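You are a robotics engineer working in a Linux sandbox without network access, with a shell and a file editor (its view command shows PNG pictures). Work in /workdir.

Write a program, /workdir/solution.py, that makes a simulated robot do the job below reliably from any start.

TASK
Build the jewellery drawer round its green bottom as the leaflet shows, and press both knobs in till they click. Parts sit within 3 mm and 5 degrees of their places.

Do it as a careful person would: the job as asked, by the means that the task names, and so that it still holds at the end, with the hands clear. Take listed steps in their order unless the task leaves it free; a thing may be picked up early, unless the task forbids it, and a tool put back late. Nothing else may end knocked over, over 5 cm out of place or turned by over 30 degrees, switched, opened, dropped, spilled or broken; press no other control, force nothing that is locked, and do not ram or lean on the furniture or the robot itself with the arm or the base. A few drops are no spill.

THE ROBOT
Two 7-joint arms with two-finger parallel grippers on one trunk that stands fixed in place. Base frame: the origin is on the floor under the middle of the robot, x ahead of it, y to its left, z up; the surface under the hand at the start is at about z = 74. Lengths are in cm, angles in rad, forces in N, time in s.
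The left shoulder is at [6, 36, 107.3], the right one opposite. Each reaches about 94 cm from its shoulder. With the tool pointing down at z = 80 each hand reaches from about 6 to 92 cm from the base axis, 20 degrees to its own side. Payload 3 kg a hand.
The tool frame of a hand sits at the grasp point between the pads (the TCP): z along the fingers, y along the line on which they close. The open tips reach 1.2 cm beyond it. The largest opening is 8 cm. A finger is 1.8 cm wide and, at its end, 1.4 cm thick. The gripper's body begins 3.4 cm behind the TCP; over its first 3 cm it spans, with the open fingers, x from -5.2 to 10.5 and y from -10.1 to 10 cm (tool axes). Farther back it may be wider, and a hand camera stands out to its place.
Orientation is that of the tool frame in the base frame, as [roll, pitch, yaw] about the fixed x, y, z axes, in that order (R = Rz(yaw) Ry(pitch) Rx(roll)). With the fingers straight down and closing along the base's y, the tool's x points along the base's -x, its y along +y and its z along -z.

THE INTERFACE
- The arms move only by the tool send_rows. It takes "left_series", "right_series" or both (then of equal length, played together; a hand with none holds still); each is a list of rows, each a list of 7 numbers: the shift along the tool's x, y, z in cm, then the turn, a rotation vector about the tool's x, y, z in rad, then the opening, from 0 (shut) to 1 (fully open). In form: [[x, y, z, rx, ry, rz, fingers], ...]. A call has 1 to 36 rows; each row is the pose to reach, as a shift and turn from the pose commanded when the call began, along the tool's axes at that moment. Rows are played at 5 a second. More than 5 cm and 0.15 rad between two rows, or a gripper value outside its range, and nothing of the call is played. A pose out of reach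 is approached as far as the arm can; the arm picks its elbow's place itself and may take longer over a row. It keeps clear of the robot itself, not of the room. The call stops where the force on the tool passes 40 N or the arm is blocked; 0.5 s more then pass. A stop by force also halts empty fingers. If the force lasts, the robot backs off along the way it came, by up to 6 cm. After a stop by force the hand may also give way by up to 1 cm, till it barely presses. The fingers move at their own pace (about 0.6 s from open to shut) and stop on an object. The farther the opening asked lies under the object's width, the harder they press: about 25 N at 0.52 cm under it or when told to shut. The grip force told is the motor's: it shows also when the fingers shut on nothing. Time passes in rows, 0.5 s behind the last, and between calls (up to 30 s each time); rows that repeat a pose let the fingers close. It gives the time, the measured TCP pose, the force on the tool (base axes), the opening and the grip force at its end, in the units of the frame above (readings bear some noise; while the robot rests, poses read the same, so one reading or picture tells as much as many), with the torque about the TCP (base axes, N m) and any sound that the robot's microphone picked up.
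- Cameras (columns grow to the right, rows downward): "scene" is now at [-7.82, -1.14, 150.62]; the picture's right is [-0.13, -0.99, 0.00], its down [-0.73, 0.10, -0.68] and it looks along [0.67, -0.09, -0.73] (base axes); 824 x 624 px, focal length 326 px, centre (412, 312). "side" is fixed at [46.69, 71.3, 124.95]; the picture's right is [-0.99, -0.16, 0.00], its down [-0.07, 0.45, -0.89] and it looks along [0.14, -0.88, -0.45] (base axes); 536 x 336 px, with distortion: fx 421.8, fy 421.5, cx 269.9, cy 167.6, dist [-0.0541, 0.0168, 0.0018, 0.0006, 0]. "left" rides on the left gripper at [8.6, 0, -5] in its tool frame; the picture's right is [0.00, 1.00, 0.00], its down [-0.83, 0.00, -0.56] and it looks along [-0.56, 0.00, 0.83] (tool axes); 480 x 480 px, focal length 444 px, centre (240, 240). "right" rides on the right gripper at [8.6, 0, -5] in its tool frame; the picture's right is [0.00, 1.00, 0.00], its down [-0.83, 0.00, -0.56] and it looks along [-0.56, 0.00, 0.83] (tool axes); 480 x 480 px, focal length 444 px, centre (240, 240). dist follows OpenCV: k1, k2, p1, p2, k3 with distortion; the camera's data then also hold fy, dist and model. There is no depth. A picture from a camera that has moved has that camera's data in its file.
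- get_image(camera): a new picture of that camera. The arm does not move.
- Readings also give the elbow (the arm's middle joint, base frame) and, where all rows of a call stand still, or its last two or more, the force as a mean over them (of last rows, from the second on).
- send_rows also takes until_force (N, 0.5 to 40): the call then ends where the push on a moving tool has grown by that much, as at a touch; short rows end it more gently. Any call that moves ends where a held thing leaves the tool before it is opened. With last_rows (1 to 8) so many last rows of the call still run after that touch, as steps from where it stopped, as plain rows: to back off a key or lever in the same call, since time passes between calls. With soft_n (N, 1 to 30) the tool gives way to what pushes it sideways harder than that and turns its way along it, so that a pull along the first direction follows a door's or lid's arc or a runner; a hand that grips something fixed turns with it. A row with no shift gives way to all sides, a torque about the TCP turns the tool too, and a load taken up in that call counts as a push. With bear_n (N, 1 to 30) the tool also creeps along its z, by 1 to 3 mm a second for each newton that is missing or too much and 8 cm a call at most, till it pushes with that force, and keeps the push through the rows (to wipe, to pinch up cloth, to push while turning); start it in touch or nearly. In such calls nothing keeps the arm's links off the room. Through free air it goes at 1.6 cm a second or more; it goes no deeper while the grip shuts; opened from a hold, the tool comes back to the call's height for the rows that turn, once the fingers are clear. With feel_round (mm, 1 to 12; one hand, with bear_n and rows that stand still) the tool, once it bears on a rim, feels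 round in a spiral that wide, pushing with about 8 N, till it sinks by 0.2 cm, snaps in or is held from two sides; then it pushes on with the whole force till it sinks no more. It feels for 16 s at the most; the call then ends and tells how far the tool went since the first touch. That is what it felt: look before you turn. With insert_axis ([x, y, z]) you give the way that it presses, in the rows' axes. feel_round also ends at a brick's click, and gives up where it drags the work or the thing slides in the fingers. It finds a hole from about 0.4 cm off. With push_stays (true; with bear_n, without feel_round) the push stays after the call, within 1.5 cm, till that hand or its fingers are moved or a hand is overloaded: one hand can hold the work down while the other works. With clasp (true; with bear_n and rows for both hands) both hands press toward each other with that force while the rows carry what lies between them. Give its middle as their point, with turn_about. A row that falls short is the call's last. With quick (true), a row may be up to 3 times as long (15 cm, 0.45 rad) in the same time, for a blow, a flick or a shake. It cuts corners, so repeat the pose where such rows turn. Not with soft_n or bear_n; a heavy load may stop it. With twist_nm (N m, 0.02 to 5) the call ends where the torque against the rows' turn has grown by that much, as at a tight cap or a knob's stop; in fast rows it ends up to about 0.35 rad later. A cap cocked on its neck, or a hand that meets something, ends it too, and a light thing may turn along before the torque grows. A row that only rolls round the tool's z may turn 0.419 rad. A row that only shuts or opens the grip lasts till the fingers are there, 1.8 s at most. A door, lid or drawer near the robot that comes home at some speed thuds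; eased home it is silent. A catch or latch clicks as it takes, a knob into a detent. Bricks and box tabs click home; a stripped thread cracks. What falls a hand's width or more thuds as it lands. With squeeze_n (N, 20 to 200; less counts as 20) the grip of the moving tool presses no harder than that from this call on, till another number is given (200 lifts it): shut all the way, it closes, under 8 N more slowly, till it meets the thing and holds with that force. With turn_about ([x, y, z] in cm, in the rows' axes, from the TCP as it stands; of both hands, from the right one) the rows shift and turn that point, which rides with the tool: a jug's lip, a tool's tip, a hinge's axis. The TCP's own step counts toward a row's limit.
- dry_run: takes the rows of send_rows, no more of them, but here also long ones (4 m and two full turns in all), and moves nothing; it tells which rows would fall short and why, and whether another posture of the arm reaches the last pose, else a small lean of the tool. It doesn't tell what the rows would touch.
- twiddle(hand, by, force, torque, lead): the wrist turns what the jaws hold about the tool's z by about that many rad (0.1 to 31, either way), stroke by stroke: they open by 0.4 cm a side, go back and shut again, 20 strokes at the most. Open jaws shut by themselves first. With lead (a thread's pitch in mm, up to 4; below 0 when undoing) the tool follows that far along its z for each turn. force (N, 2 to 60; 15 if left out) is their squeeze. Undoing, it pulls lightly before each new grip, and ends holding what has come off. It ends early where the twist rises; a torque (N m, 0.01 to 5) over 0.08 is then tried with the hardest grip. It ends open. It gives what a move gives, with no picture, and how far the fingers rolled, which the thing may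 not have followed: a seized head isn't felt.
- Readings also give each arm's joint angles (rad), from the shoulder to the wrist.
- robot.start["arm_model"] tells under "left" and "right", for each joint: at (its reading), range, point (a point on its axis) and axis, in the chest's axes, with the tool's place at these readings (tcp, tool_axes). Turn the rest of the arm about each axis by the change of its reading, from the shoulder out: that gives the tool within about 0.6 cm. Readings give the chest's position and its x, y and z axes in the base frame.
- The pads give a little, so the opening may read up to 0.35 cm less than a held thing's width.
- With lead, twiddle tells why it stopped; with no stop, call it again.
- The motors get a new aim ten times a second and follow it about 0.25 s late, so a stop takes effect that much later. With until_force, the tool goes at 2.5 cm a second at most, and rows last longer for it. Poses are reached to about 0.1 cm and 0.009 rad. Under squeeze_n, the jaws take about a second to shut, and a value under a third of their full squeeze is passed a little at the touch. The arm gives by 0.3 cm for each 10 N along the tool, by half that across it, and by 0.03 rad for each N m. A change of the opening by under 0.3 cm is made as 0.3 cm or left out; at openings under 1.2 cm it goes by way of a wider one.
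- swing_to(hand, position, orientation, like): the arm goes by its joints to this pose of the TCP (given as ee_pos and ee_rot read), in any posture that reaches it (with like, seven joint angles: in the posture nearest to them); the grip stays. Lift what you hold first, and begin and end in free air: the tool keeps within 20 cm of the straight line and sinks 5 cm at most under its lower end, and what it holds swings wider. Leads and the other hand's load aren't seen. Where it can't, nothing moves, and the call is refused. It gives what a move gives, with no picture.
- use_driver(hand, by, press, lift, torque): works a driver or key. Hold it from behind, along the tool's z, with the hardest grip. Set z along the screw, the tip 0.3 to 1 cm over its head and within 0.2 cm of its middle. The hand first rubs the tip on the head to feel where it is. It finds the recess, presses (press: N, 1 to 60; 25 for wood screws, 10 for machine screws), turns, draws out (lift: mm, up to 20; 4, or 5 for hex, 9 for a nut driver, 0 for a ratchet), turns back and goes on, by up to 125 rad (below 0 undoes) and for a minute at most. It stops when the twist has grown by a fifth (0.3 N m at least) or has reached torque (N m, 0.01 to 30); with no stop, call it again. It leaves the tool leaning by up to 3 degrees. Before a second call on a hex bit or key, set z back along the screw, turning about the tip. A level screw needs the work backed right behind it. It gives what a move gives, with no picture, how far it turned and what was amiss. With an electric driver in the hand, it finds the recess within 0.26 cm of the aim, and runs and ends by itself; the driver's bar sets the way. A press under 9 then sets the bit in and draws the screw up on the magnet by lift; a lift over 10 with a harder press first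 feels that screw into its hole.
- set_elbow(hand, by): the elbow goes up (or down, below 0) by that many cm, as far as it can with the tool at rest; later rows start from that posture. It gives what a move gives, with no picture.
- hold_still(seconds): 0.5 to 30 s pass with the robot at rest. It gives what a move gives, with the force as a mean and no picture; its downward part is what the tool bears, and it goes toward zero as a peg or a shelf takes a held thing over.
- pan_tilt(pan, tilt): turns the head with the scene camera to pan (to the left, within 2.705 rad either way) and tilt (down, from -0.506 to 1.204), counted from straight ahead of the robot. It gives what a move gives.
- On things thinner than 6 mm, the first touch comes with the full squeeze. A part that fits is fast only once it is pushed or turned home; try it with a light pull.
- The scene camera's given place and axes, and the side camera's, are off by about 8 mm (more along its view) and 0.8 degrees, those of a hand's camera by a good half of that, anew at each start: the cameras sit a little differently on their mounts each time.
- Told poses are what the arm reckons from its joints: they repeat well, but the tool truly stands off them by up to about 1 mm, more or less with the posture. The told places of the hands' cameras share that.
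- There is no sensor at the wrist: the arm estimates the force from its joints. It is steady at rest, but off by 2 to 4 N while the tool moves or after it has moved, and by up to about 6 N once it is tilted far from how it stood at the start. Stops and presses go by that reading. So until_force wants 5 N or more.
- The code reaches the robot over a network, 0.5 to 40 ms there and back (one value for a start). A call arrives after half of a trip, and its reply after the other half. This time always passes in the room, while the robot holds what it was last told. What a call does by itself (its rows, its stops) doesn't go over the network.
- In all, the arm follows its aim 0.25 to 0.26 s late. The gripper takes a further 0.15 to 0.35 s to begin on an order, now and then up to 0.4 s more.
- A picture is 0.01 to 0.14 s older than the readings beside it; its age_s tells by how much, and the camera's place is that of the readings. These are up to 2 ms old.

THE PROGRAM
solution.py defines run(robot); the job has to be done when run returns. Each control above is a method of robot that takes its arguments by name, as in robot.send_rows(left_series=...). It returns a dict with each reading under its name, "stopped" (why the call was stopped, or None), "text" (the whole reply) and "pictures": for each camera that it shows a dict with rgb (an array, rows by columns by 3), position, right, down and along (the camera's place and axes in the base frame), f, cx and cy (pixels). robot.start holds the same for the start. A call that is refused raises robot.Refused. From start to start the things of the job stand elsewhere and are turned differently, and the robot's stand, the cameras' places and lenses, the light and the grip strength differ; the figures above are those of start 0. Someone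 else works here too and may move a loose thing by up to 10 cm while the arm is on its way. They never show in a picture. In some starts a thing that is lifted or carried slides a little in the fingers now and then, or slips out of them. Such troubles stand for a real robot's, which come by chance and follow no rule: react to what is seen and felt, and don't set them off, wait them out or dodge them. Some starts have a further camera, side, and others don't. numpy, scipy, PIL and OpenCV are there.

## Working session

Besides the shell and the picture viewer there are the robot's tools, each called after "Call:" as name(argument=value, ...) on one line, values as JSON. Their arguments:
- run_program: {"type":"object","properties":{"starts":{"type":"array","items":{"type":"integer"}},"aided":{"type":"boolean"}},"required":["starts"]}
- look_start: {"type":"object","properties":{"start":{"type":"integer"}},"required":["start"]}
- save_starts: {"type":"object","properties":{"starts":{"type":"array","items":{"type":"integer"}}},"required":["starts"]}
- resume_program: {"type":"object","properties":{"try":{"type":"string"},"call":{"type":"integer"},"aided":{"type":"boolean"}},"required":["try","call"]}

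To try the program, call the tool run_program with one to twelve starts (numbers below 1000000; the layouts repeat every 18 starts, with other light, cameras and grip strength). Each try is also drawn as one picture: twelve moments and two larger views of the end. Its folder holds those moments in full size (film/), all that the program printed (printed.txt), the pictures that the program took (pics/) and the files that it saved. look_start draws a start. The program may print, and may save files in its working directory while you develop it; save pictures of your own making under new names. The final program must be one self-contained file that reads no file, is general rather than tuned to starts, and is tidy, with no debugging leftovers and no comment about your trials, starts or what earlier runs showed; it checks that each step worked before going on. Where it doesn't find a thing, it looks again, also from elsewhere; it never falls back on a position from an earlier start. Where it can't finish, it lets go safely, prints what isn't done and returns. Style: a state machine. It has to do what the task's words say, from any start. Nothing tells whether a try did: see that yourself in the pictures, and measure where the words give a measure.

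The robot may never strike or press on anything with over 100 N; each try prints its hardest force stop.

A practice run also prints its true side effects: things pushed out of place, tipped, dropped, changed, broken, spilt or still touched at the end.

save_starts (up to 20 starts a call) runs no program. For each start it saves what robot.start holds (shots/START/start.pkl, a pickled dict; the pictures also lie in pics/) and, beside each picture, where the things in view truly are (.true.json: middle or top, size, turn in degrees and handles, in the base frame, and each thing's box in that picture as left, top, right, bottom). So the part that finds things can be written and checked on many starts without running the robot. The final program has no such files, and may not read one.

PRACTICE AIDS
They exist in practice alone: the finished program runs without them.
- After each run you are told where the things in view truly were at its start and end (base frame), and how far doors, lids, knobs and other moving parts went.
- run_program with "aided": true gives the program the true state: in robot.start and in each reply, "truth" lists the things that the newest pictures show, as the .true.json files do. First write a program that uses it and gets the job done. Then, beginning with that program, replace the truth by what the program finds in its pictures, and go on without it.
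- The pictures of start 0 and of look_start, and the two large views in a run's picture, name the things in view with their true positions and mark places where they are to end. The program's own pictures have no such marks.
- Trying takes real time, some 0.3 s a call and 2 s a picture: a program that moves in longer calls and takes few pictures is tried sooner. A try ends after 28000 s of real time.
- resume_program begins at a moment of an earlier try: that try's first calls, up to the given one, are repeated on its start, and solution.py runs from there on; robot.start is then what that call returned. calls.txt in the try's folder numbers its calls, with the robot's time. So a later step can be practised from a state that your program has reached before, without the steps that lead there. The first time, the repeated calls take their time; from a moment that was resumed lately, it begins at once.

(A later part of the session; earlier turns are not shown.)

Call:
run_program(starts=[56,58,59,61,63,64,65,66,67,68,69,70], aided=true)

```text
start 56: the program ran to its end; ended at 1628 s after 991 calls; force stops 0; side effects: none; picture: runs/025_start56/film.png
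truly, at the start (base frame, cm): lined drawer bottom middle [76.5, -1.7, 74.2], turned -92.0 degrees; drawer face middle [60.9, 0.2, 76.5], turned -87.0 degrees; drawer end middle [56.2, -2.0, 76.8], turned -90.0 degrees; drawer side middle [78.3, 19.5, 76.8], turned -90.0 degrees; short divider middle [78.3, 28.0, 75.6], turned -90.0 degrees; drawer side middle [78.3, 15.0, 76.8], turned -90.0 degrees; short divider middle [78.3, 23.8, 75.6], turned -90.0 degrees; long divider middle [65.8, 22.5, 75.6], turned -90.0 degrees; ring roll middle [83.7, -16.6, 75.4], turned 81.0 degrees; ring roll middle [55.5, -22.8, 75.4], turned -129.0 degrees; ring roll middle [65.9, -15.5, 75.4], turned 70.0 degrees; watch pillow middle [86.4, -35.9, 75.8], turned -13.0 degrees; small cover middle [65.6, -25.6, 74.5], turned -165.0 degrees; drawer pull middle [56.3, 13.3, 76.1], turned -166.0 degrees; small cover middle [77.3, -39.5, 74.5], turned 12.0 degrees; drawer pull middle [53.0, -14.2, 76.1], turned 3.0 degrees
truly, at the end (base frame, cm): lined drawer bottom middle [70.3, -1.2, 74.2], turned -91.0 degrees; drawer face middle [63.6, -1.1, 76.5], turned -91.0 degrees; drawer end middle [76.7, -1.3, 76.5], turned -91.0 degrees; drawer side middle [71.2, 8.6, 76.5], turned -91.0 degrees; short divider middle [70.3, -4.4, 75.7], turned -91.0 degrees; drawer side middle [70.9, -11.0, 76.5], turned -91.0 degrees; short divider middle [70.3, 2.0, 75.7], turned -91.0 degrees; long divider middle [70.3, -1.2, 75.7], turned -91.0 degrees; ring roll middle [67.3, 5.3, 75.9], turned 89.0 degrees; ring roll middle [65.5, 5.3, 75.9], turned -91.0 degrees; ring roll middle [69.1, 5.3, 75.9], turned 89.0 degrees; watch pillow middle [67.1, -7.6, 76.3], turned -91.0 degrees; small cover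 middle [67.2, -1.2, 76.9], turned -91.0 degrees; drawer pull middle [62.3, 4.7, 76.9], turned -91.0 degrees; small cover middle [73.3, -1.3, 76.9], turned 89.0 degrees; drawer pull middle [62.2, -6.9, 76.9], turned -91.0 degrees
[991 t1628] The drawer is built and both knobs have clicked.

start 58: the program ran to its end; ended at 1291 s after 845 calls; force stops 0; side effects: none; picture: runs/025_start58/film.png
truly, at the start (base frame, cm): lined drawer bottom middle [63.1, 5.0, 74.2], turned 91.0 degrees; drawer face middle [46.1, 13.1, 76.5], turned -91.0 degrees; drawer end middle [41.2, 3.0, 76.8], turned -90.0 degrees; drawer side middle [63.3, 24.5, 76.8], turned -90.0 degrees; short divider middle [63.3, 33.0, 75.6], turned -90.0 degrees; drawer side middle [63.3, 20.0, 76.8], turned -90.0 degrees; short divider middle [63.3, 28.8, 75.6], turned -90.0 degrees; long divider middle [50.8, 27.5, 75.6], turned -90.0 degrees; ring roll middle [55.7, -13.9, 75.4], turned 16.0 degrees; ring roll middle [47.9, -7.1, 75.4], turned 25.0 degrees; ring roll middle [76.0, -25.0, 75.4], turned 27.0 degrees; watch pillow middle [64.8, -32.6, 75.8], turned -132.0 degrees; small cover middle [46.3, -17.1, 74.5], turned -76.0 degrees; drawer pull middle [53.3, 30.4, 76.1], turned 4.0 degrees; small cover middle [66.6, -18.4, 74.5], turned 138.0 degrees; drawer pull middle [52.2, -1.9, 76.1], turned 90.0 degrees
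truly, at the end (base frame, cm): lined drawer bottom middle [61.0, 5.0, 74.2], turned 93.0 degrees; drawer face middle [54.3, 4.7, 76.5], turned -87.0 degrees; drawer end middle [67.5, 5.4, 76.5], turned -87.0 degrees; drawer side middle [61.3, 14.9, 76.5], turned -87.0 degrees; short divider middle [61.3, 1.8, 75.7], turned -87.0 degrees; drawer side middle [62.2, -4.7, 76.5], turned -87.0 degrees; short divider middle [60.9, 8.2, 75.7], turned -87.0 degrees; long divider middle [61.1, 5.1, 75.7], turned -87.0 degrees; ring roll middle [57.7, 11.3, 75.9], turned 93.0 degrees; ring roll middle [55.8, 11.2, 75.9], turned 93.0 degrees; ring roll middle [59.5, 11.4, 75.9], turned 93.0 degrees; watch pillow middle [58.2, -1.5, 76.3], turned -87.0 degrees; small cover middle [64.2, 5.2, 76.9], turned -87.0 degrees; drawer pull middle [52.7, 10.4, 76.9], turned -87.0 degrees; small cover middle [57.9, 4.9, 76.9], turned 93.0 degrees; drawer pull middle [53.3, -1.1, 76.9], turned -87.0 degrees
[845 t1291] The drawer is built and both knobs have clicked.

start 59: the program ran to its end; ended at 1448 s after 896 calls; force stops 0; side effects: none; picture: runs/025_start59/film.png
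truly, at the start (base frame, cm): lined drawer bottom middle [62.8, 1.0, 74.2], turned -93.0 degrees; drawer face middle [46.7, 6.0, 76.5], turned -84.0 degrees; drawer end middle [41.2, 3.0, 76.8], turned -90.0 degrees; drawer side middle [63.3, 24.5, 76.8], turned -90.0 degrees; short divider middle [63.3, 33.0, 75.6], turned -90.0 degrees; drawer side middle [63.3, 20.0, 76.8], turned -90.0 degrees; short divider middle [63.3, 28.8, 75.6], turned -90.0 degrees; long divider middle [50.8, 27.5, 75.6], turned -90.0 degrees; ring roll middle [41.8, -17.0, 75.4], turned 124.0 degrees; ring roll middle [63.2, -18.2, 75.4], turned -94.0 degrees; ring roll middle [71.0, -20.8, 75.4], turned -2.0 degrees; watch pillow middle [65.0, -34.1, 75.8], turned -21.0 degrees; small cover middle [52.4, -16.3, 74.5], turned 113.0 degrees; drawer pull middle [44.9, 23.5, 76.1], turned -129.0 degrees; small cover middle [40.4, -27.3, 74.5], turned 92.0 degrees; drawer pull middle [67.7, 15.0, 76.1], turned 33.0 degrees
truly, at the end (base frame, cm): lined drawer bottom middle [56.1, 3.7, 74.2], turned -92.0 degrees; drawer face middle [49.4, 4.0, 76.5], turned -92.0 degrees; drawer end middle [62.6, 3.5, 76.5], turned -92.0 degrees; drawer side middle [57.2, 13.5, 76.5], turned -92.0 degrees; short divider middle [56.1, 0.6, 75.7], turned -92.0 degrees; drawer side middle [56.5, -6.1, 76.5], turned -92.0 degrees; short divider middle [56.3, 7.0, 75.7], turned -92.0 degrees; long divider middle [56.2, 3.8, 75.7], turned -92.0 degrees; ring roll middle [53.4, 10.3, 75.9], turned 88.0 degrees; ring roll middle [55.2, 10.2, 75.9], turned -92.0 degrees; ring roll middle [51.6, 10.4, 75.9], turned 88.0 degrees; watch pillow middle [52.9, -2.6, 76.3], turned 88.0 degrees; small cover middle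 [53.1, 3.9, 76.9], turned 88.0 degrees; drawer pull middle [47.8, -1.8, 76.9], turned -92.0 degrees; small cover middle [59.2, 3.7, 76.9], turned 88.0 degrees; drawer pull middle [48.3, 9.8, 76.9], turned -92.0 degrees
[896 t1448] The drawer is built and both knobs have clicked.

start 61: the program ran to its end; ended at 1309 s after 835 calls; force stops 0; side effects: none; picture: runs/025_start61/film.png
truly, at the start (base frame, cm): lined drawer bottom middle [64.7, -10.7, 74.2], turned -84.0 degrees; drawer face middle [47.6, -12.0, 76.5], turned -90.0 degrees; drawer end middle [41.2, -12.0, 76.8], turned -90.0 degrees; drawer side middle [63.3, 9.5, 76.8], turned -90.0 degrees; short divider middle [63.3, 18.0, 75.6], turned -90.0 degrees; drawer side middle [63.3, 5.0, 76.8], turned -90.0 degrees; short divider middle [63.3, 13.8, 75.6], turned -90.0 degrees; long divider middle [50.8, 12.5, 75.6], turned -90.0 degrees; ring roll middle [52.8, -1.7, 75.4], turned -126.0 degrees; ring roll middle [63.3, -31.8, 75.4], turned -106.0 degrees; ring roll middle [58.4, -25.8, 75.4], turned -4.0 degrees; watch pillow middle [84.5, -33.4, 75.8], turned 160.0 degrees; small cover middle [44.1, -35.1, 74.5], turned -166.0 degrees; drawer pull middle [76.7, 21.0, 76.1], turned -50.0 degrees; small cover middle [44.9, -45.1, 74.5], turned 21.0 degrees; drawer pull middle [62.9, 24.2, 76.1], turned 175.0 degrees
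truly, at the end (base frame, cm): lined drawer bottom middle [61.4, -9.9, 74.2], turned -92.0 degrees; drawer face middle [54.8, -9.6, 76.5], turned -92.0 degrees; drawer end middle [67.9, -10.1, 76.5], turned -92.0 degrees; drawer side middle [62.6, -0.1, 76.5], turned -92.0 degrees; short divider middle [61.4, -13.0, 75.7], turned -92.0 degrees; drawer side middle [61.8, -19.7, 76.5], turned -92.0 degrees; short divider middle [61.7, -6.6, 75.7], turned -92.0 degrees; long divider middle [61.5, -9.8, 75.7], turned -92.0 degrees; ring roll middle [56.8, -3.2, 75.9], turned -92.0 degrees; ring roll middle [58.6, -3.3, 75.9], turned -92.0 degrees; ring roll middle [60.5, -3.4, 75.9], turned 87.0 degrees; watch pillow middle [58.0, -16.2, 76.3], turned 88.0 degrees; small cover middle [58.3, -9.6, 76.9], turned -92.0 degrees; drawer pull middle [53.1, -15.3, 76.9], turned -92.0 degrees; small cover middle [64.7, -9.9, 76.9], turned 88.0 degrees; drawer pull middle [53.6, -3.8, 76.9], turned -92.0 degrees
[835 t1308] The drawer is built and both knobs have clicked.

start 63: the program ran to its end; ended at 1366 s after 865 calls; force stops 0; side effects: none; picture: runs/025_start63/film.png
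truly, at the start (base frame, cm): lined drawer bottom middle [55.0, -12.6, 74.2], turned -97.0 degrees; drawer face middle [42.6, -8.4, 76.5], turned -87.0 degrees; drawer end middle [36.2, -12.0, 76.8], turned -90.0 degrees; drawer side middle [58.3, 9.5, 76.8], turned -90.0 degrees; short divider middle [58.3, 18.0, 75.6], turned -90.0 degrees; drawer side middle [58.3, 5.0, 76.8], turned -90.0 degrees; short divider middle [58.3, 13.8, 75.6], turned -90.0 degrees; long divider middle [45.8, 12.5, 75.6], turned -90.0 degrees; ring roll middle [41.1, -48.9, 75.4], turned 80.0 degrees; ring roll middle [41.1, -27.6, 75.4], turned -56.0 degrees; ring roll middle [57.3, -34.2, 75.4], turned -145.0 degrees; watch pillow middle [73.1, -37.2, 75.8], turned 163.0 degrees; small cover middle [34.9, -36.3, 74.5], turned 83.0 degrees; drawer pull middle [52.2, 23.2, 76.1], turned -111.0 degrees; small cover middle [43.5, -40.4, 74.5], turned -91.0 degrees; drawer pull middle [36.8, 11.0, 76.1], turned -125.0 degrees
truly, at the end (base frame, cm): lined drawer bottom middle [56.2, -12.7, 74.2], turned -97.0 degrees; drawer face middle [49.5, -11.9, 76.5], turned -97.0 degrees; drawer end middle [62.6, -13.5, 76.5], turned -98.0 degrees; drawer side middle [58.2, -3.1, 76.5], turned -97.0 degrees; short divider middle [55.8, -15.9, 75.7], turned -97.0 degrees; drawer side middle [55.6, -22.6, 76.5], turned -97.0 degrees; short divider middle [56.7, -9.5, 75.7], turned -97.0 degrees; long divider middle [56.2, -12.7, 75.7], turned -97.0 degrees; ring roll middle [52.1, -5.7, 75.9], turned 83.0 degrees; ring roll middle [55.9, -6.2, 75.9], turned -97.0 degrees; ring roll middle [54.0, -6.0, 75.9], turned -98.0 degrees; watch pillow middle [52.2, -18.7, 76.3], turned 82.0 degrees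; small cover middle [59.3, -13.0, 76.9], turned 83.0 degrees; drawer pull middle [47.4, -17.5, 76.9], turned -97.0 degrees; small cover middle [53.2, -12.4, 76.9], turned -98.0 degrees; drawer pull middle [48.9, -6.0, 76.9], turned -98.0 degrees
[865 t1366] The drawer is built and both knobs have clicked.

start 64: the program ran to its end; ended at 1187 s after 742 calls; force stops 0; side effects: none; picture: runs/025_start64/film.png
truly, at the start (base frame, cm): lined drawer bottom middle [71.6, 6.4, 74.2], turned 89.0 degrees; drawer face middle [50.5, -1.4, 76.5], turned -94.0 degrees; drawer end middle [46.2, 3.0, 76.8], turned -90.0 degrees; drawer side middle [68.3, 24.5, 76.8], turned -90.0 degrees; short divider middle [68.3, 33.0, 75.6], turned -90.0 degrees; drawer side middle [68.3, 20.0, 76.8], turned -90.0 degrees; short divider middle [68.3, 28.8, 75.6], turned -90.0 degrees; long divider middle [55.8, 27.5, 75.6], turned -90.0 degrees; ring roll middle [54.6, -23.2, 75.4], turned 128.0 degrees; ring roll middle [75.3, -10.6, 75.4], turned -167.0 degrees; ring roll middle [86.0, -19.6, 75.4], turned -88.0 degrees; watch pillow middle [71.7, -25.1, 75.8], turned 160.0 degrees; small cover middle [60.7, -14.8, 74.5], turned 117.0 degrees; drawer pull middle [48.0, 22.8, 76.1], turned -5.0 degrees; small cover middle [45.9, -30.2, 74.5], turned 7.0 degrees; drawer pull middle [44.9, 31.9, 76.1], turned 135.0 degrees
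truly, at the end (base frame, cm): lined drawer bottom middle [64.9, 2.0, 74.2], turned 86.0 degrees; drawer face middle [58.2, 2.5, 76.5], turned -94.0 degrees; drawer end middle [71.4, 1.6, 76.5], turned -94.0 degrees; drawer side middle [66.4, 11.8, 76.5], turned -94.0 degrees; short divider middle [64.8, -1.1, 75.7], turned -94.0 degrees; drawer side middle [64.9, -7.8, 76.5], turned -94.0 degrees; long divider middle [65.0, 2.1, 75.7], turned -94.0 degrees; ring roll middle [62.3, 8.7, 75.9], turned 86.0 degrees; ring roll middle [64.2, 8.6, 75.9], turned -95.0 degrees; ring roll middle [60.5, 8.8, 75.9], turned -94.0 degrees; watch pillow middle [61.3, -4.0, 76.3], turned 86.0 degrees; small cover middle [61.9, 2.3, 76.9], turned 85.0 degrees; drawer pull middle [57.3, 8.4, 76.9], turned -94.0 degrees; small cover middle [68.1, 1.9, 76.9], turned 86.0 degrees; drawer pull middle [56.4, -3.1, 76.9], turned -94.0 degrees; ebony knob middle [68.1, 1.9, 77.8], turned -152.0 degrees
[742 t1187] The drawer is built and both knobs have clicked.

start 65: the program ran to its end; ended at 1958 s after 1204 calls; force stops 0; side effects: none; picture: runs/025_start65/film.png
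truly, at the start (base frame, cm): lined drawer bottom middle [67.9, -2.2, 74.2], turned -95.0 degrees; drawer face middle [53.8, -2.1, 76.5], turned 100.0 degrees; drawer end middle [46.2, -2.0, 76.8], turned -90.0 degrees; drawer side middle [68.3, 19.5, 76.8], turned -90.0 degrees; short divider middle [68.3, 28.0, 75.6], turned -90.0 degrees; drawer side middle [68.3, 15.0, 76.8], turned -90.0 degrees; short divider middle [68.3, 23.8, 75.6], turned -90.0 degrees; long divider middle [55.8, 22.5, 75.6], turned -90.0 degrees; ring roll middle [64.6, -16.9, 75.4], turned -24.0 degrees; ring roll middle [78.4, -28.0, 75.4], turned -12.0 degrees; ring roll middle [45.4, -31.7, 75.4], turned -142.0 degrees; watch pillow middle [76.2, -35.4, 75.8], turned 152.0 degrees; small cover middle [48.0, -19.5, 74.5], turned -152.0 degrees; drawer pull middle [45.8, 21.4, 76.1], turned -170.0 degrees; small cover middle [53.7, -29.1, 74.5], turned -112.0 degrees; drawer pull middle [50.1, 30.5, 76.1], turned 46.0 degrees
truly, at the end (base frame, cm): lined drawer bottom middle [66.2, -0.9, 74.2], turned -96.0 degrees; drawer face middle [59.6, -0.1, 76.5], turned -96.0 degrees; drawer end middle [72.7, -1.5, 76.5], turned -96.0 degrees; drawer side middle [68.1, 8.8, 76.5], turned -96.0 degrees; short divider middle [66.1, -4.0, 75.7], turned 84.0 degrees; drawer side middle [66.0, -10.7, 76.5], turned -96.0 degrees; short divider middle [66.7, 2.4, 75.7], turned -96.0 degrees; long divider middle [66.4, -0.8, 75.7], turned -96.0 degrees; ring roll middle [65.7, 5.7, 75.9], turned 84.0 degrees; ring roll middle [63.9, 5.9, 75.9], turned 84.0 degrees; ring roll middle [62.1, 6.1, 75.9], turned -96.0 degrees; watch pillow middle [62.4, -6.9, 76.3], turned 84.0 degrees; small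 cover middle [63.2, -0.5, 76.9], turned -96.0 degrees; drawer pull middle [58.9, 5.8, 76.9], turned -96.0 degrees; small cover middle [69.5, -1.1, 76.9], turned -96.0 degrees; drawer pull middle [57.6, -5.8, 76.9], turned -96.0 degrees
[1204 t1958] The drawer is built and both knobs have clicked.

start 66: the program ran to its end; ended at 1338 s after 867 calls; force stops 0; side effects: none; picture: runs/025_start66/film.png
truly, at the start (base frame, cm): lined drawer bottom middle [69.1, 6.2, 74.2], turned -89.0 degrees; drawer face middle [52.0, 0.4, 76.5], turned -86.0 degrees; drawer end middle [46.2, 3.0, 76.8], turned -90.0 degrees; drawer side middle [68.3, 24.5, 76.8], turned -90.0 degrees; short divider middle [68.3, 33.0, 75.6], turned -90.0 degrees; drawer side middle [68.3, 20.0, 76.8], turned -90.0 degrees; short divider middle [68.3, 28.8, 75.6], turned -90.0 degrees; long divider middle [55.8, 27.5, 75.6], turned -90.0 degrees; ring roll middle [52.5, -14.2, 75.4], turned -5.0 degrees; ring roll middle [44.0, -22.8, 75.4], turned 121.0 degrees; ring roll middle [70.4, -11.4, 75.4], turned -103.0 degrees; watch pillow middle [44.6, -13.8, 75.8], turned -175.0 degrees; small cover middle [52.9, -22.6, 74.5], turned 23.0 degrees; drawer pull middle [41.5, 32.8, 76.1], turned -19.0 degrees; small cover middle [53.4, -34.1, 74.5], turned 141.0 degrees; drawer pull middle [56.2, 13.6, 76.1], turned -30.0 degrees
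truly, at the end (base frame, cm): lined drawer bottom middle [64.1, 2.8, 74.2], turned -89.0 degrees; drawer face middle [57.4, 2.7, 76.5], turned -89.0 degrees; drawer end middle [70.5, 3.0, 76.5], turned -89.0 degrees; drawer side middle [64.7, 12.7, 76.5], turned -89.0 degrees; short divider middle [64.2, -0.3, 75.7], turned -89.0 degrees; drawer side middle [65.0, -7.0, 76.5], turned -89.0 degrees; short divider middle [64.1, 6.1, 75.7], turned -89.0 degrees; long divider middle [64.1, 2.9, 75.8], turned -89.0 degrees; ring roll middle [60.9, 9.3, 75.9], turned 91.0 degrees; ring roll middle [59.1, 9.2, 75.9], turned 91.0 degrees; ring roll middle [62.8, 9.3, 75.9], turned -89.0 degrees; watch pillow middle [61.1, -3.5, 76.3], turned 91.0 degrees; small cover middle [61.0, 2.8, 76.9], turned 91.0 degrees; drawer pull middle [56.1, -3.1, 76.9], turned -89.0 degrees; small cover middle [67.1, 3.0, 76.9], turned 91.0 degrees; drawer pull middle [55.9, 8.5, 76.9], turned -89.0 degrees
[867 t1338] The drawer is built and both knobs have clicked.

start 67: the program ran to its end; ended at 2459 s after 1511 calls; force stops 0; side effects: none; picture: runs/025_start67/film.png
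truly, at the start (base frame, cm): lined drawer bottom middle [62.7, -15.2, 74.2], turned -96.0 degrees; drawer face middle [48.4, -11.7, 76.5], turned -106.0 degrees; drawer end middle [41.2, -7.0, 76.8], turned -90.0 degrees; drawer side middle [63.3, 14.5, 76.8], turned -90.0 degrees; short divider middle [63.3, 23.0, 75.6], turned -90.0 degrees; drawer side middle [63.3, 10.0, 76.8], turned -90.0 degrees; short divider middle [63.3, 18.8, 75.6], turned -90.0 degrees; long divider middle [50.8, 17.5, 75.6], turned -90.0 degrees; ring roll middle [63.9, -41.8, 75.4], turned -167.0 degrees; ring roll middle [74.5, -36.8, 75.4], turned 141.0 degrees; ring roll middle [64.2, -34.3, 75.4], turned -174.0 degrees; watch pillow middle [49.7, -38.8, 75.8], turned -16.0 degrees; small cover middle [39.0, -30.4, 74.5], turned 114.0 degrees; drawer pull middle [45.2, 11.9, 76.1], turned -124.0 degrees; small cover middle [39.4, -40.6, 74.5], turned -73.0 degrees; drawer pull middle [67.5, 3.4, 76.1], turned -124.0 degrees
truly, at the end (base frame, cm): lined drawer bottom middle [58.9, -10.5, 74.2], turned -96.0 degrees; drawer face middle [52.1, -9.8, 76.5], turned -96.0 degrees; drawer end middle [65.2, -11.2, 76.5], turned -96.0 degrees; drawer side middle [60.6, -0.8, 76.5], turned -96.0 degrees; short divider middle [58.6, -13.7, 75.7], turned -97.0 degrees; drawer side middle [58.5, -20.4, 76.5], turned -97.0 degrees; short divider middle [59.3, -7.3, 75.7], turned -96.0 degrees; long divider middle [58.9, -10.5, 75.7], turned -96.0 degrees; ring roll middle [54.7, -3.6, 75.9], turned -96.0 degrees; ring roll middle [56.6, -3.8, 75.9], turned -96.0 degrees; ring roll middle [58.4, -4.0, 75.9], turned -96.0 degrees; watch pillow middle [55.2, -16.6, 76.3], turned -97.0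 degrees; small cover middle [62.0, -10.9, 76.9], turned 84.0 degrees; drawer pull middle [45.2, 11.9, 76.1], turned -124.0 degrees; small cover middle [55.8, -10.1, 76.9], turned -96.0 degrees; drawer pull middle [67.5, 3.4, 76.1], turned -124.0 degrees
[1511 t2459] Not done: back knob, left pull, right pull

start 68: the program ran to its end; ended at 2001 s after 1232 calls; force stops 0; side effects: none; picture: runs/025_start68/film.png
truly, at the start (base frame, cm): lined drawer bottom middle [64.6, -4.6, 74.2], turned -94.0 degrees; drawer face middle [50.9, -1.9, 76.5], turned -93.0 degrees; drawer end middle [41.2, -2.0, 76.8], turned -90.0 degrees; drawer side middle [63.3, 19.5, 76.8], turned -90.0 degrees; short divider middle [63.3, 28.0, 75.6], turned -90.0 degrees; drawer side middle [63.3, 15.0, 76.8], turned -90.0 degrees; short divider middle [63.3, 23.8, 75.6], turned -90.0 degrees; long divider middle [50.8, 22.5, 75.6], turned -90.0 degrees; ring roll middle [62.9, -26.5, 75.4], turned -91.0 degrees; ring roll middle [83.0, -31.8, 75.4], turned -73.0 degrees; ring roll middle [64.0, -33.9, 75.4], turned -176.0 degrees; watch pillow middle [43.7, -24.8, 75.8], turned -1.0 degrees; small cover middle [53.6, -19.9, 74.5], turned -96.0 degrees; drawer pull middle [45.7, 27.0, 76.1], turned -47.0 degrees; small cover middle [42.8, -35.1, 74.5], turned 70.0 degrees; drawer pull middle [45.1, 13.4, 76.1], turned 88.0 degrees
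truly, at the end (base frame, cm): lined drawer bottom middle [60.9, -4.6, 74.2], turned -92.0 degrees; drawer face middle [54.2, -4.3, 76.5], turned -92.0 degrees; drawer end middle [67.4, -4.9, 76.5], turned -92.0 degrees; drawer side middle [62.1, 5.1, 76.5], turned -92.0 degrees; short divider middle [60.9, -7.8, 75.7], turned -92.0 degrees; drawer side middle [61.3, -14.4, 76.5], turned -92.0 degrees; short divider middle [61.1, -1.4, 75.7], turned -92.0 degrees; long divider middle [61.0, -4.6, 75.7], turned -92.0 degrees; ring roll middle [60.0, 1.9, 75.9], turned -92.0 degrees; ring roll middle [56.3, 2.0, 75.9], turned -92.0 degrees; ring roll middle [58.1, 1.9, 75.9], turned -92.0 degrees; watch pillow middle [57.6, -10.9, 76.3], turned -92.0 degrees; small cover middle [64.1, -4.8, 76.9], turned -92.0 degrees; drawer pull middle [53.1, 1.5, 76.9], turned -92.0 degrees; small cover middle [57.9, -4.5, 76.9], turned 87.0 degrees; drawer pull middle [52.6, -10.1, 76.9], turned -92.0 degrees
[1232 t2001] The drawer is built and both knobs have clicked.

start 69: the program did not end by itself; ended at 60 s after 46 calls; force stops 0; side effects: none; picture: runs/025_start69/film.png
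truly, at the start (base frame, cm): lined drawer bottom middle [65.8, -10.1, 74.2], turned -91.0 degrees; drawer face middle [53.9, -13.3, 76.5], turned -79.0 degrees; drawer end middle [46.2, -12.0, 76.8], turned -90.0 degrees; drawer side middle [68.3, 9.5, 76.8], turned -90.0 degrees; short divider middle [68.3, 18.0, 75.6], turned -90.0 degrees; drawer side middle [68.3, 5.0, 76.8], turned -90.0 degrees; short divider middle [68.3, 13.8, 75.6], turned -90.0 degrees; long divider middle [55.8, 12.5, 75.6], turned -90.0 degrees; ring roll middle [40.9, -16.7, 75.4], turned 94.0 degrees; ring roll middle [67.5, -27.6, 75.4], turned 133.0 degrees; ring roll middle [90.3, -44.8, 75.4], turned 151.0 degrees; watch pillow middle [80.6, -41.1, 75.8], turned 32.0 degrees; small cover middle [44.7, -30.6, 74.5], turned -19.0 degrees; drawer pull middle [50.6, 1.0, 76.1], turned 156.0 degrees; small cover middle [48.5, -41.1, 74.5], turned -63.0 degrees; drawer pull middle [45.7, -24.0, 76.1], turned 109.0 degrees
truly, at the end (base frame, cm): lined drawer bottom middle [65.8, -10.1, 74.2], turned -91.0 degrees; drawer face middle [53.9, -13.3, 76.5], turned -79.0 degrees; drawer end middle [46.2, -12.0, 76.8], turned -90.0 degrees; drawer side middle [68.3, 9.5, 76.8], turned -90.0 degrees; short divider middle [68.3, 18.0, 75.6], turned -90.0 degrees; drawer side middle [68.3, 5.0, 76.8], turned -90.0 degrees; short divider middle [68.3, 13.8, 75.6], turned -90.0 degrees; long divider middle [55.8, 12.5, 75.6], turned -90.0 degrees; ring roll middle [40.9, -16.7, 75.4], turned 94.0 degrees; ring roll middle [67.5, -27.6, 75.4], turned 133.0 degrees; ring roll middle [90.3, -44.8, 75.4], turned 151.0 degrees; watch pillow middle [80.6, -41.1, 75.8], turned 32.0 degrees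; small cover middle [44.7, -30.6, 74.5], turned -19.0 degrees; drawer pull middle [50.6, 1.0, 76.1], turned 156.0 degrees; small cover middle [48.5, -41.1, 74.5], turned -63.0 degrees; drawer pull middle [45.7, -24.0, 76.1], turned 109.0 degrees

start 70: the program ran to its end; ended at 1209 s after 777 calls; force stops 0; side effects: none; picture: runs/025_start70/film.png
truly, at the start (base frame, cm): lined drawer bottom middle [60.1, -10.1, 74.2], turned -89.0 degrees; drawer face middle [50.9, -8.9, 76.5], turned -87.0 degrees; drawer end middle [41.2, -7.0, 76.8], turned -90.0 degrees; drawer side middle [63.3, 14.5, 76.8], turned -90.0 degrees; short divider middle [63.3, 23.0, 75.6], turned -90.0 degrees; drawer side middle [63.3, 10.0, 76.8], turned -90.0 degrees; short divider middle [63.3, 18.8, 75.6], turned -90.0 degrees; long divider middle [50.8, 17.5, 75.6], turned -90.0 degrees; ring roll middle [53.4, -24.7, 75.4], turned 147.0 degrees; ring roll middle [45.4, -17.8, 75.4], turned 103.0 degrees; ring roll middle [73.3, -39.7, 75.4], turned 124.0 degrees; watch pillow middle [66.3, -28.4, 75.8], turned -146.0 degrees; small cover middle [40.7, -39.2, 74.5], turned 108.0 degrees; drawer pull middle [41.7, 12.4, 76.1], turned 159.0 degrees; small cover middle [44.0, -26.9, 74.5], turned -18.0 degrees; drawer pull middle [68.3, 3.7, 76.1], turned 146.0 degrees
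truly, at the end (base frame, cm): lined drawer bottom middle [60.9, -10.8, 74.2], turned -89.0 degrees; drawer face middle [54.2, -10.8, 76.5], turned -89.0 degrees; drawer end middle [67.3, -10.5, 76.5], turned -89.0 degrees; drawer side middle [61.5, -0.9, 76.5], turned -89.0 degrees; short divider middle [61.0, -13.9, 75.7], turned -89.0 degrees; drawer side middle [61.8, -20.5, 76.5], turned -89.0 degrees; short divider middle [60.9, -7.5, 75.7], turned -89.0 degrees; long divider middle [61.0, -10.7, 75.7], turned -89.0 degrees; ring roll middle [55.9, -4.4, 75.9], turned 91.0 degrees; ring roll middle [59.6, -4.3, 75.9], turned 91.0 degrees; ring roll middle [57.7, -4.3, 75.9], turned 91.0 degrees; watch pillow middle [57.9, -17.2, 76.3], turned -89.0 degrees; small cover middle [64.0, -10.6, 76.9], turned 91.0 degrees; drawer pull middle [52.9, -16.7, 76.9], turned -89.0 degrees; small cover middle [57.9, -10.7, 76.9], turned -89.0 degrees; drawer pull middle [52.7, -5.1, 76.9], turned -89.0 degrees
[777 t1209] The drawer is built and both knobs have clicked.
```

```bash
cd /workdir && export OMP_NUM_THREADS=1 OPENBLAS_NUM_THREADS=1 && python3 dev/score.py 025 | cut -c1-150; python3 dev/stats.py 025
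```

```text
025_start56 15 parts seen, worst 0.11 ring roll tilt 1 yaw 0 snaps 2
    [60 t96] slide_bottom: the bottom is not where it was
    [78 t124] found the bottom at [72.7 -0.9 74.3]
      FLAW front roll: off [-0.05 -0.08 -0.  ] turned 0.002 support 0.43 free 0.72 rise 0.45 proud None
    [566 t888] the front roll stands high
      FLAW back knob: off [ 0.01  0.14 -0.  ] turned -0.002 support 0.09 free 0.07 rise -0.26 proud 0.0
    [836 t1354] the back knob is not in its place
    [854 t1379] found the knob at [72.6 -2.9 78.1]
      FLAW right pull: off [-0.03 -0.08 -0.  ] turned -0.002 support 0.76 free 0.91 rise -0.04 proud 0.029998402390120305
    [991 t1628] The drawer is built and both knobs have clicked.
    [991 t1628] calls 991 cpu 119
025_start58 15 parts seen, worst 0.16 ring roll tilt 2 yaw 0 snaps 2
    [380 t539] pick: the roll is not where it was
    [399 t564] found the roll at [ 54.  -11.5  75.4]
    [845 t1291] The drawer is built and both knobs have clicked.
    [845 t1291] calls 845 cpu 99
025_start59 15 parts seen, worst 0.26 ring roll tilt 2 yaw 0 snaps 2
    [128 t194] approach: the face has slipped out of the fingers
    [146 t219] found the face at [44.3  5.8 75.7]
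      FLAW front roll: off [-0.05  0.06  0.  ] turned 0.006 support 0.50 free 0.68 rise 0.27 proud None
    [545 t836] the front roll stands high
    [729 t1155] set_down: the knob has slipped out of the fingers
    [748 t1184] found the knob at [ 48.1 -16.2  74.7]
    [896 t1448] The drawer is built and both knobs have clicked.
    [896 t1448] calls 896 cpu 125
    FLIP x 2
025_start61 15 parts seen, worst 0.23 small cover tilt 2 yaw 1 snaps 2
    [114 t169] the face has moved 1.19 cm in the fingers
    [190 t273] the right side has moved 0.44 cm in the fingers
      FLAW right divider: off [ 0.03  0.01 -0.  ] turned -0.006 support 0.66 free 0.79 rise -0.07 proud None
    [557 t835] approach: the cover has slipped out of the fingers
    [575 t859] found the cover at [ 63.  -12.1  77.7]
    [835 t1308] The drawer is built and both knobs have clicked.
    [835 t1308] calls 835 cpu 106
025_start63 15 parts seen, worst 0.17 ring roll tilt 2 yaw 1 snaps 2
    [94 t147] pick: the face is not where it was
    [112 t171] found the face at [39.4 -8.3 75.6]
      FLAW front roll: off [ 0.06 -0.04  0.  ] turned 0.003 support 0.62 free 0.75 rise 0.33 proud None
    [538 t815] the front roll stands high
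      FLAW front roll: off [-0.07 -0.05  0.  ] turned 0.011 support 0.53 free 0.73 rise 0.57 proud 0.08999684868815905
    [865 t1366] The drawer is built and both knobs have clicked.
    [865 t1366] calls 865 cpu 116
    FLIP x 6
025_start64 15 parts seen, worst 0.18 watch pillow tilt 2 yaw 1 snaps 2
    [742 t1187] The drawer is built and both knobs have clicked.
    [742 t1187] calls 742 cpu 96
025_start65 15 parts seen, worst 0.25 short divider tilt 2 yaw 0 snaps 2
    [135 t207] approach: the left side has slipped out of the fingers
    [153 t230] found the left side at [68.6 17.5 77.8]
      FLAW end: off [-0.08  0.03 -0.  ] turned -0.001 support 0.73 free 0.87 rise -0.04 proud None
    [328 t489] the long divider has moved 0.70 cm in the fingers
    [407 t613] approach: the short divider has slipped out of the fingers
    [425 t636] found the short divider at [67.  11.1 75.2]
    [510 t810] set_down: the short divider has slipped out of the fingers
    [529 t837] found the short divider at [52.1  2.1 75.2]
      FLAW right divider: off [ 0.02  0.02 -0.  ] turned -0.002 support 0.69 free 0.90 rise 0.02 proud None
    [852 t1360] approach: the knob has slipped out of the fingers
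    [871 t1383] found the knob at [ 62.9 -16.7  74.9]
      FLAW front knob: off [ 0.03 -0.18 -0.  ] turned -0.007 support 0.73 free 0.78 rise 0.03 proud None
      FLAW back knob: off [ 0.12  0.18 -0.  ] turned 0.001 support 0.24 free 0.32 rise 0.03 proud 0.07999206077060705
    [1040 t1670] the back knob is not in its place
    [1058 t1697] found the knob at [69.1 -2.2 78.1]
    [1079 t1745] the knob is caught 0.93 cm over its seat
    [1204 t1958] The drawer is built and both knobs have clicked.
    [1204 t1958] calls 1204 cpu 169
025_start66 15 parts seen, worst 0.18 small cover tilt 2 yaw 0 snaps 2
    [60 t82] set_down: the pull has slipped out of the fingers
    [79 t108] found the pull at [48.  22.1 76.1]
      FLAW front roll: off [-0.08 -0.02 -0.  ] turned -0.008 support 0.50 free 0.63 rise 0.66 proud None
    [507 t744] the front roll stands high
    [867 t1338] The drawer is built and both knobs have clicked.
    [867 t1338] calls 867 cpu 105
025_start67 15 parts seen, worst 17.56 drawer pull tilt 0 yaw 28 snaps 1
      FLAW long divider: off [-0.05  0.03 -0.  ] turned -0.000 support 0.78 free 0.90 rise 0.16 proud None
    [314 t448] approach: the short divider has slipped out of the fingers
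    [333 t472] found the short divider at [63.2 23.1 75.6]
    [404 t585] the roll has moved 0.18 cm in the fingers
    [438 t641] the roll has moved 0.19 cm in the fingers
    [520 t779] approach: the cover has slipped out of the fingers
    [538 t800] found the cover at [ 46.2 -21.7  74.5]
    [637 t960] pick: the knob is not where it was
    [656 t982] found the knob at [ 67.8 -16.3  74.7]
    [745 t1133] pick: the knob is not where it was
    [827 t1261] search: no camera gets a view of the place
    [909 t1407] search: no camera gets a view of the place
    [995 t1558] search: no camera gets a view of the place
    [1077 t1694] search: no camera gets a view of the place
    [1159 t1836] search: no camera gets a view of the place
    [1167 t1855] search: the left arm did not get there: out of reach
    [1255 t2021] search: no camera gets a view of the place
    [1339 t2166] search: no camera gets a view of the place
    [1423 t2313] search: no camera gets a view of the place
    [1506 t2446] search: no camera gets a view of the place
    [1511 t2459] Not done: back knob, left pull, right pull
    [1511 t2459] calls 1511 cpu 220
    FLIP x 22
025_start68 15 parts seen, worst 0.17 drawer side tilt 2 yaw 1 snaps 2
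    [421 t616] approach: the roll has slipped out of the fingers
    [439 t642] found the roll at [ 70.  -20.7  74.9]
    [457 t684] pick: the roll is not in the fingers, which have shut to 6.0 cm
    [476 t709] found the roll at [ 69.9 -20.8  74.9]
    [549 t832] found the knob at [ 67.3 -22.7  74.7]
    [566 t870] pick: the roll is not in the fingers, which have shut to 6.0 cm
    [585 t898] found the roll at [ 69.9 -20.8  74.9]
    [600 t934] pick: the roll is not in the fingers, which have shut to 0.0 cm
    [619 t960] found the roll at [ 69.5 -18.3  74.9]
    [682 t1074] pick: the roll is not in the fingers, which have shut to 6.0 cm
    [701 t1102] found the roll at [ 69.4 -18.2  74.9]
      FLAW front roll: off [-0.1  -0.04 -0.  ] turned -0.001 support 0.52 free 0.67 rise 0.29 proud None
    [787 t1243] the front roll stands high
      FLAW front roll: off [-0.09 -0.06 -0.  ] turned 0.009 support 0.58 free 0.72 rise 0.29 proud 0.039992931689369016
    [1092 t1743] approach: the pull has slipped out of the fingers
    [1110 t1771] found the pull at [52.1  9.7 75. ]
    [1232 t2001] The drawer is built and both knobs have clicked.
    [1232 t2001] calls 1232 cpu 159
    FLIP x 12
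drawer end0        10 mean [-0.05  0.07  0.  ] sd [0.06 0.05 0.  ] max 0.19 tilt 0
drawer face0       10 mean [-0.05  0.01  0.  ] sd [0.05 0.04 0.  ] max 0.12 tilt 0
drawer pull0       10 mean [-0.02 -0.04  0.  ] sd [0.05 0.05 0.  ] max 0.11 tilt 2
drawer pull1       10 mean [-0.04 -0.08  0.  ] sd [0.06 0.04 0.  ] max 0.17 tilt 2
drawer side0       10 mean [-0.04  0.1   0.  ] sd [0.05 0.05 0.  ] max 0.18 tilt 0
drawer side1       10 mean [-0.02  0.03  0.  ] sd [0.04 0.05 0.  ] max 0.13 tilt 0
long divider0      10 mean [-0.07  0.08 -0.04] sd [0.05 0.06 0.03] max 0.23 tilt 1
ring roll0         10 mean [-0.08  0.08  0.05] sd [0.04 0.06 0.  ] max 0.17 tilt 0
ring roll1         10 mean [-0.08  0.07  0.05] sd [0.06 0.05 0.  ] max 0.21 tilt 0
ring roll2         10 mean [-0.08  0.09  0.05] sd [0.04 0.06 0.  ] max 0.26 tilt 0
short divider0     10 mean [-0.07  0.08 -0.05] sd [0.05 0.06 0.  ] max 0.22 tilt 0
short divider1     10 mean [-0.06  0.1  -0.05] sd [0.05 0.06 0.  ] max 0.25 tilt 0
small cover0       10 mean [-0.06  0.05  0.  ] sd [0.08 0.05 0.  ] max 0.19 tilt 0
small cover1       10 mean [-0.08  0.05  0.  ] sd [0.08 0.1  0.  ] max 0.25 tilt 0
watch pillow0      10 mean [-0.03 -0.02 -0.  ] sd [0.07 0.06 0.  ] max 0.18 tilt 0Traceback (most recent call last):
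  File "/workdir/dev/score.py", line 29, in <module>
    for d in sorted(glob.glob(f'/workdir/runs/{p}*')): score(d)
                                                       ~~~~~^^^
  File "/workdir/dev/score.py", line 3, in score
    D=pickle.load(open(d+'/debug.pkl','rb'));L=open(d+'/log.txt').read()
                  ~~~~^^^^^^^^^^^^^^^^^^^^^
FileNotFoundError: [Errno 2] No such file or directory: '/workdir/runs/025_start69/debug.pkl'
```

```bash
cd /workdir && ls runs/025_start69; cat runs/025_start69/printed.txt | tail -20; tail -5 runs/025_start69/calls.txt; tail -5 runs/025_start69/log.txt; free -m; nproc
```

```text
calls.txt
film
film.png
log.txt
pics
printed.txt
solution.py
v0006.jpg
v0008.jpg
v0010.jpg
v0012.jpg
v0014.jpg
v0016.jpg
v0018.jpg
v0020.jpg
v0022.jpg
v0024.jpg
v0027.jpg
v0029.jpg
v0031.jpg
v0033.jpg
v0035.jpg
v0037.jpg
v0039.jpg
v0041.jpg
v0043.jpg
v0045.jpg
42 54.0 s send_rows
43 54.0 s get_image
44 57.7 s send_rows
45 57.7 s get_image
46 60.4 s send_rows
  #38 t47 r n13  p[ 55.44 -10.19 106.18] F[ 1. -0. -2.] gap4.99  
  #40 t50 r n12  p[ 73.72 -13.79 106.7 ] F[ 0.  2. -3.] gap4.99  
  #42 t54 r n18  p[ 59.85 -23.44 105.98] F[ 2.  2. -2.] gap4.99  
  #44 t58 r n16  p[ 62.71 -23.18 106.77] F[-1. -0. -2.] gap4.99  
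  #46 t60 r n10  p[ 51.97 -50.04 106.04] F[1. 1. 0.] gap4.99  
               total        used        free      shared  buff/cache   available
Mem:            3984         374        3647          13         172        3609
Swap:              0           0           0
2
```

```bash
cd /workdir && ls -la runs/025_start69 | head -12; ls -la --time-style=full-iso runs/025_start69/log.txt runs/025_start69/calls.txt runs/025_start69/film.png runs/025_start68/log.txt runs/025_start70/v0006.jpg runs/025_start68/v0006.jpg runs/025_start69/v0006.jpg; ls runs/025_start69/pics | head -5; uptime; dmesg 2>/dev/null | tail -5; cat dev/hook.py
```

```text
total 3608
drwxr-xr-x  4 agent agent    4096 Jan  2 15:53 .
drwxr-xr-x 78 agent agent    4096 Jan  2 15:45 ..
-rw-r--r--  1 agent agent     903 Jan  1  1970 calls.txt
drwxr-xr-x  2 agent agent    4096 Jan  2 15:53 film
-rw-r--r--  1 agent agent 1036426 Jan  1  1970 film.png
-rw-r--r--  1 agent agent    1684 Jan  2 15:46 log.txt
drwxr-xr-x  2 agent agent    4096 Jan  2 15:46 pics
-rw-r--r--  1 agent agent       0 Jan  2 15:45 printed.txt
-rw-r--r--  1 agent agent  127678 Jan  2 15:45 solution.py
-rw-r--r--  1 agent agent  126599 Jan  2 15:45 v0006.jpg
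-rw-r--r--  1 agent agent  130298 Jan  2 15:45 v0008.jpg
-rw-r--r-- 1 agent agent  169163 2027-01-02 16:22:59.318174987 +0000 runs/025_start68/log.txt
-rw-r--r-- 1 agent agent  127027 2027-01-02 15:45:33.994175851 +0000 runs/025_start68/v0006.jpg
-rw-r--r-- 1 agent agent     903 1970-01-01 00:00:00.000000000 +0000 runs/025_start69/calls.txt
-rw-r--r-- 1 agent agent 1036426 1970-01-01 00:00:00.000000000 +0000 runs/025_start69/film.png
-rw-r--r-- 1 agent agent    1684 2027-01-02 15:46:25.330070100 +0000 runs/025_start69/log.txt
-rw-r--r-- 1 agent agent  126599 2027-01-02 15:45:50.100707071 +0000 runs/025_start69/v0006.jpg
-rw-r--r-- 1 agent agent  110977 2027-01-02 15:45:48.893098932 +0000 runs/025_start70/v0006.jpg
000_left.json
000_left.png
000_right.json
000_right.png
000_scene.json
 18:27:47 up  7:54,  0 users,  load average: 0.00, 0.00, 0.00

# ---- dev hook
import pickle, base64, time as _time, re as _re, traceback, builtins
np.set_printoptions(precision=3, suppress=True, linewidth=170)
class Logged:
    def __init__(s, r): s.r = r; s.start = r.start; s.Refused = r.Refused; s.n = RESUME['n'] if RESUME else 0; s.truth = {}; s.clock = 0
    def __getattr__(s, name):
        f = getattr(s.r, name)
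        def call(**k):
            try: out = f(**k)
            except s.Refused as e: LOG.write('  REFUSED %s %s\n' % (name, e)); raise
            s.n += 1; s.clock = out.get('clock', s.clock)
            if name == 'get_image': s.truth = out.get('truth') or []
            elif name == 'dry_run':
                if 'short' in out['text']: LOG.write('  #%d dry %s\n' % (s.n, out['text'][:200].replace('\n', ' ')))
            else:
                h = 'left' if 'left_series' in k or k.get('hand') == 'left' else 'right'
                rows = k.get(h + '_series', []); q = out.get(h + '_joint angles', [0] * 7)
                snd = ' '.join(l[:90] for l in out['text'].split('\n') if _re.search('heard|out of reach', l))
                LOG.write('  #%d t%.0f %s n%d %s p%s F%s gap%.2f %s %s%s\n' % (s.n, s.clock, h[0], len(rows), ' '.join('%s=%s' % (a[:5], b) for a, b in k.items() if 'series' not in a),
                    np.round(out.get(h + '_ee_pos', 0), 2), np.round(out.get(h + '_ft_force', 0), 0), out.get(h + '_finger_gap', 0), _re.sub(r' \(\w+ hand\)', '', (out['stopped'] or '').replace('the force on the tool changed by as much as was asked', 'TOUCH').split('; the commanded')[0]), snd, ' FLIP %s' % q if abs(q[2]) > 1.1 else '')); LOG.flush()
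            return out
        return call
LOG = open('log.txt', 'w'); ROB = [None]
def print(*a):
    t = '[%d t%.0f] ' % (ROB[0].n, ROB[0].clock) + ' '.join(map(str, a)); LOG.write(t + '\n')
    if _re.search('Not done|is built', t): builtins.print(t)
_fit = Fit.__init__; FITS = []; STATE = ['']
def _dump_things(ts): return [(t.kind, t.pose, [h.corners for h in t.shape.solids] if t.kind in ('rack', 'hand') else None, t.steady) for t in ts]
def _load_things(ds): return [Thing(k, p, None if c is None else Shape([Hull(h) for h in c]), st) for k, p, c, st in ds]
_view = View.__init__
def _v(s, picture, arm):
    _view(s, picture, arm); s.n = ROB[0].n
    VIEWS[s.n] = dict(tool=s.tool, told=s.told, gap=arm.gap, hand=arm.name, f=s.focal, cx=picture['cx'], cy=picture['cy'], truth=ROB[0].truth, correction=arm.correction, mat=arm.mat, state=STATE[0])
    cv2.imwrite('v%04d.jpg' % s.n, s.rgb[..., ::-1], [cv2.IMWRITE_JPEG_QUALITY, 98, cv2.IMWRITE_JPEG_SAMPLING_FACTOR, cv2.IMWRITE_JPEG_SAMPLING_FACTOR_444])
View.__init__ = _v; VIEWS = {}
def _f(s, things, views, spread, scene=()):
    _fit(s, things, views, spread, scene)
    if STATE[0] in ('survey', 'search'): return
    d = s.step
    LOG.write('  fit%d %s %s sup %.2f/%.2f n %d %s %s\n' % (len(FITS), things[0].kind if len(things) < 2 else len(things), [v.n for v in views][:3], s.support, s.weakest, s.count, d[:3].round(2), d[3:].round(3)))
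    FITS.append(dict(things=_dump_things(things), start=s.start, views=[v.n for v in views], spread=spread, loads=[_dump_things([v.load]) if v.load is not v.fingers else None for v in views],
                     scene=_dump_things([t for t in scene if t not in things]), state=STATE[0]))
Fit.__init__ = _f
def snapshot(J, state):
    return pickle.loads(pickle.dumps(dict(n=ROB[0].n, state=state, fixed=_dump_things(J.fixed), loose=_dump_things(J.loose), built=dict(zip(J.built, _dump_things(J.built.values()))), mat=J.mat.corners,
                missing=[J.loose.index(t) if t in J.loose else -1 for t in J.missing], pending=[p.value for p in J.pending],
                plain={k: v for k, v in vars(J).items() if k in ('site', 'clicked', 'approved', 'proud', 'overviews')},
                arms=[{k: v for k, v in vars(a).items() if k not in ('robot', 'load')} for a in J.arms])))
def restore(robot, d):
    J = Job.__new__(Job); A = Arm.__init__
    Arm.__init__ = lambda s, r, n: None
    J.__init__(robot); Arm.__init__ = A
    for a, v in zip(J.arms, d['arms']): vars(a).update(v); a.robot = robot; a.load = None; a.joints = robot.start[a.name + '_joint angles']
    J.fixed, J.loose = _load_things(d['fixed']), _load_things(d['loose']); J.built = dict(zip(d['built'], _load_things(d['built'].values())))
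    J.mat = Hull(d['mat']); vars(J).update(d['plain']); J.missing = [J.loose[i] if i >= 0 else J.bottom for i in d['missing']]; J.pending = [State(p) for p in d['pending']]
    return J
HOOKS = []
def run(robot):
    robot = ROB[0] = Logged(robot); SN = {}
    J = restore(robot, RESUME) if RESUME else Job(robot)
    def wrap_state(name):
        f = getattr(Job, name)
        def g(s):
            STATE[0] = name; m = J.move
            LOG.write('== %s #%d %s\n' % (name, robot.n, (m.thing.kind, m.arm.name, m.seat.step and m.seat.step.name, 'lean %.2f' % np.arccos(-m.grip.on(m.thing)[2, 2].clip(-1, 1)), 'width %.1f open %.1f' % (m.grip.width, m.grip.opening), '' if m.grip.square else 'skew') if name == 'pick' else ''))
            if name in ('plan', 'search', 'check') and not J.holder:
                SN[robot.n] = snapshot(J, name)
                if STOP and name == 'plan' and J.step and J.step.name == STOP: return State.DONE
            try:
                for h in HOOKS:
                    r = h(J, name)
                    if r: return r
                return f(s)
            except Trouble: raise
            except Exception: print(traceback.format_exc()); raise
        setattr(Job, name, g)
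    for st in State:
        if st is not State.DONE: wrap_state(st.value)
    try: J.run(State(RESUME['state']) if RESUME else State.SURVEY)
    finally:
        pickle.dump(dict(views=VIEWS, fits=FITS, snaps=SN), open('debug.pkl', 'wb')); print('calls', robot.n, 'cpu %.0f' % _time.process_time()); LOG.close()
```

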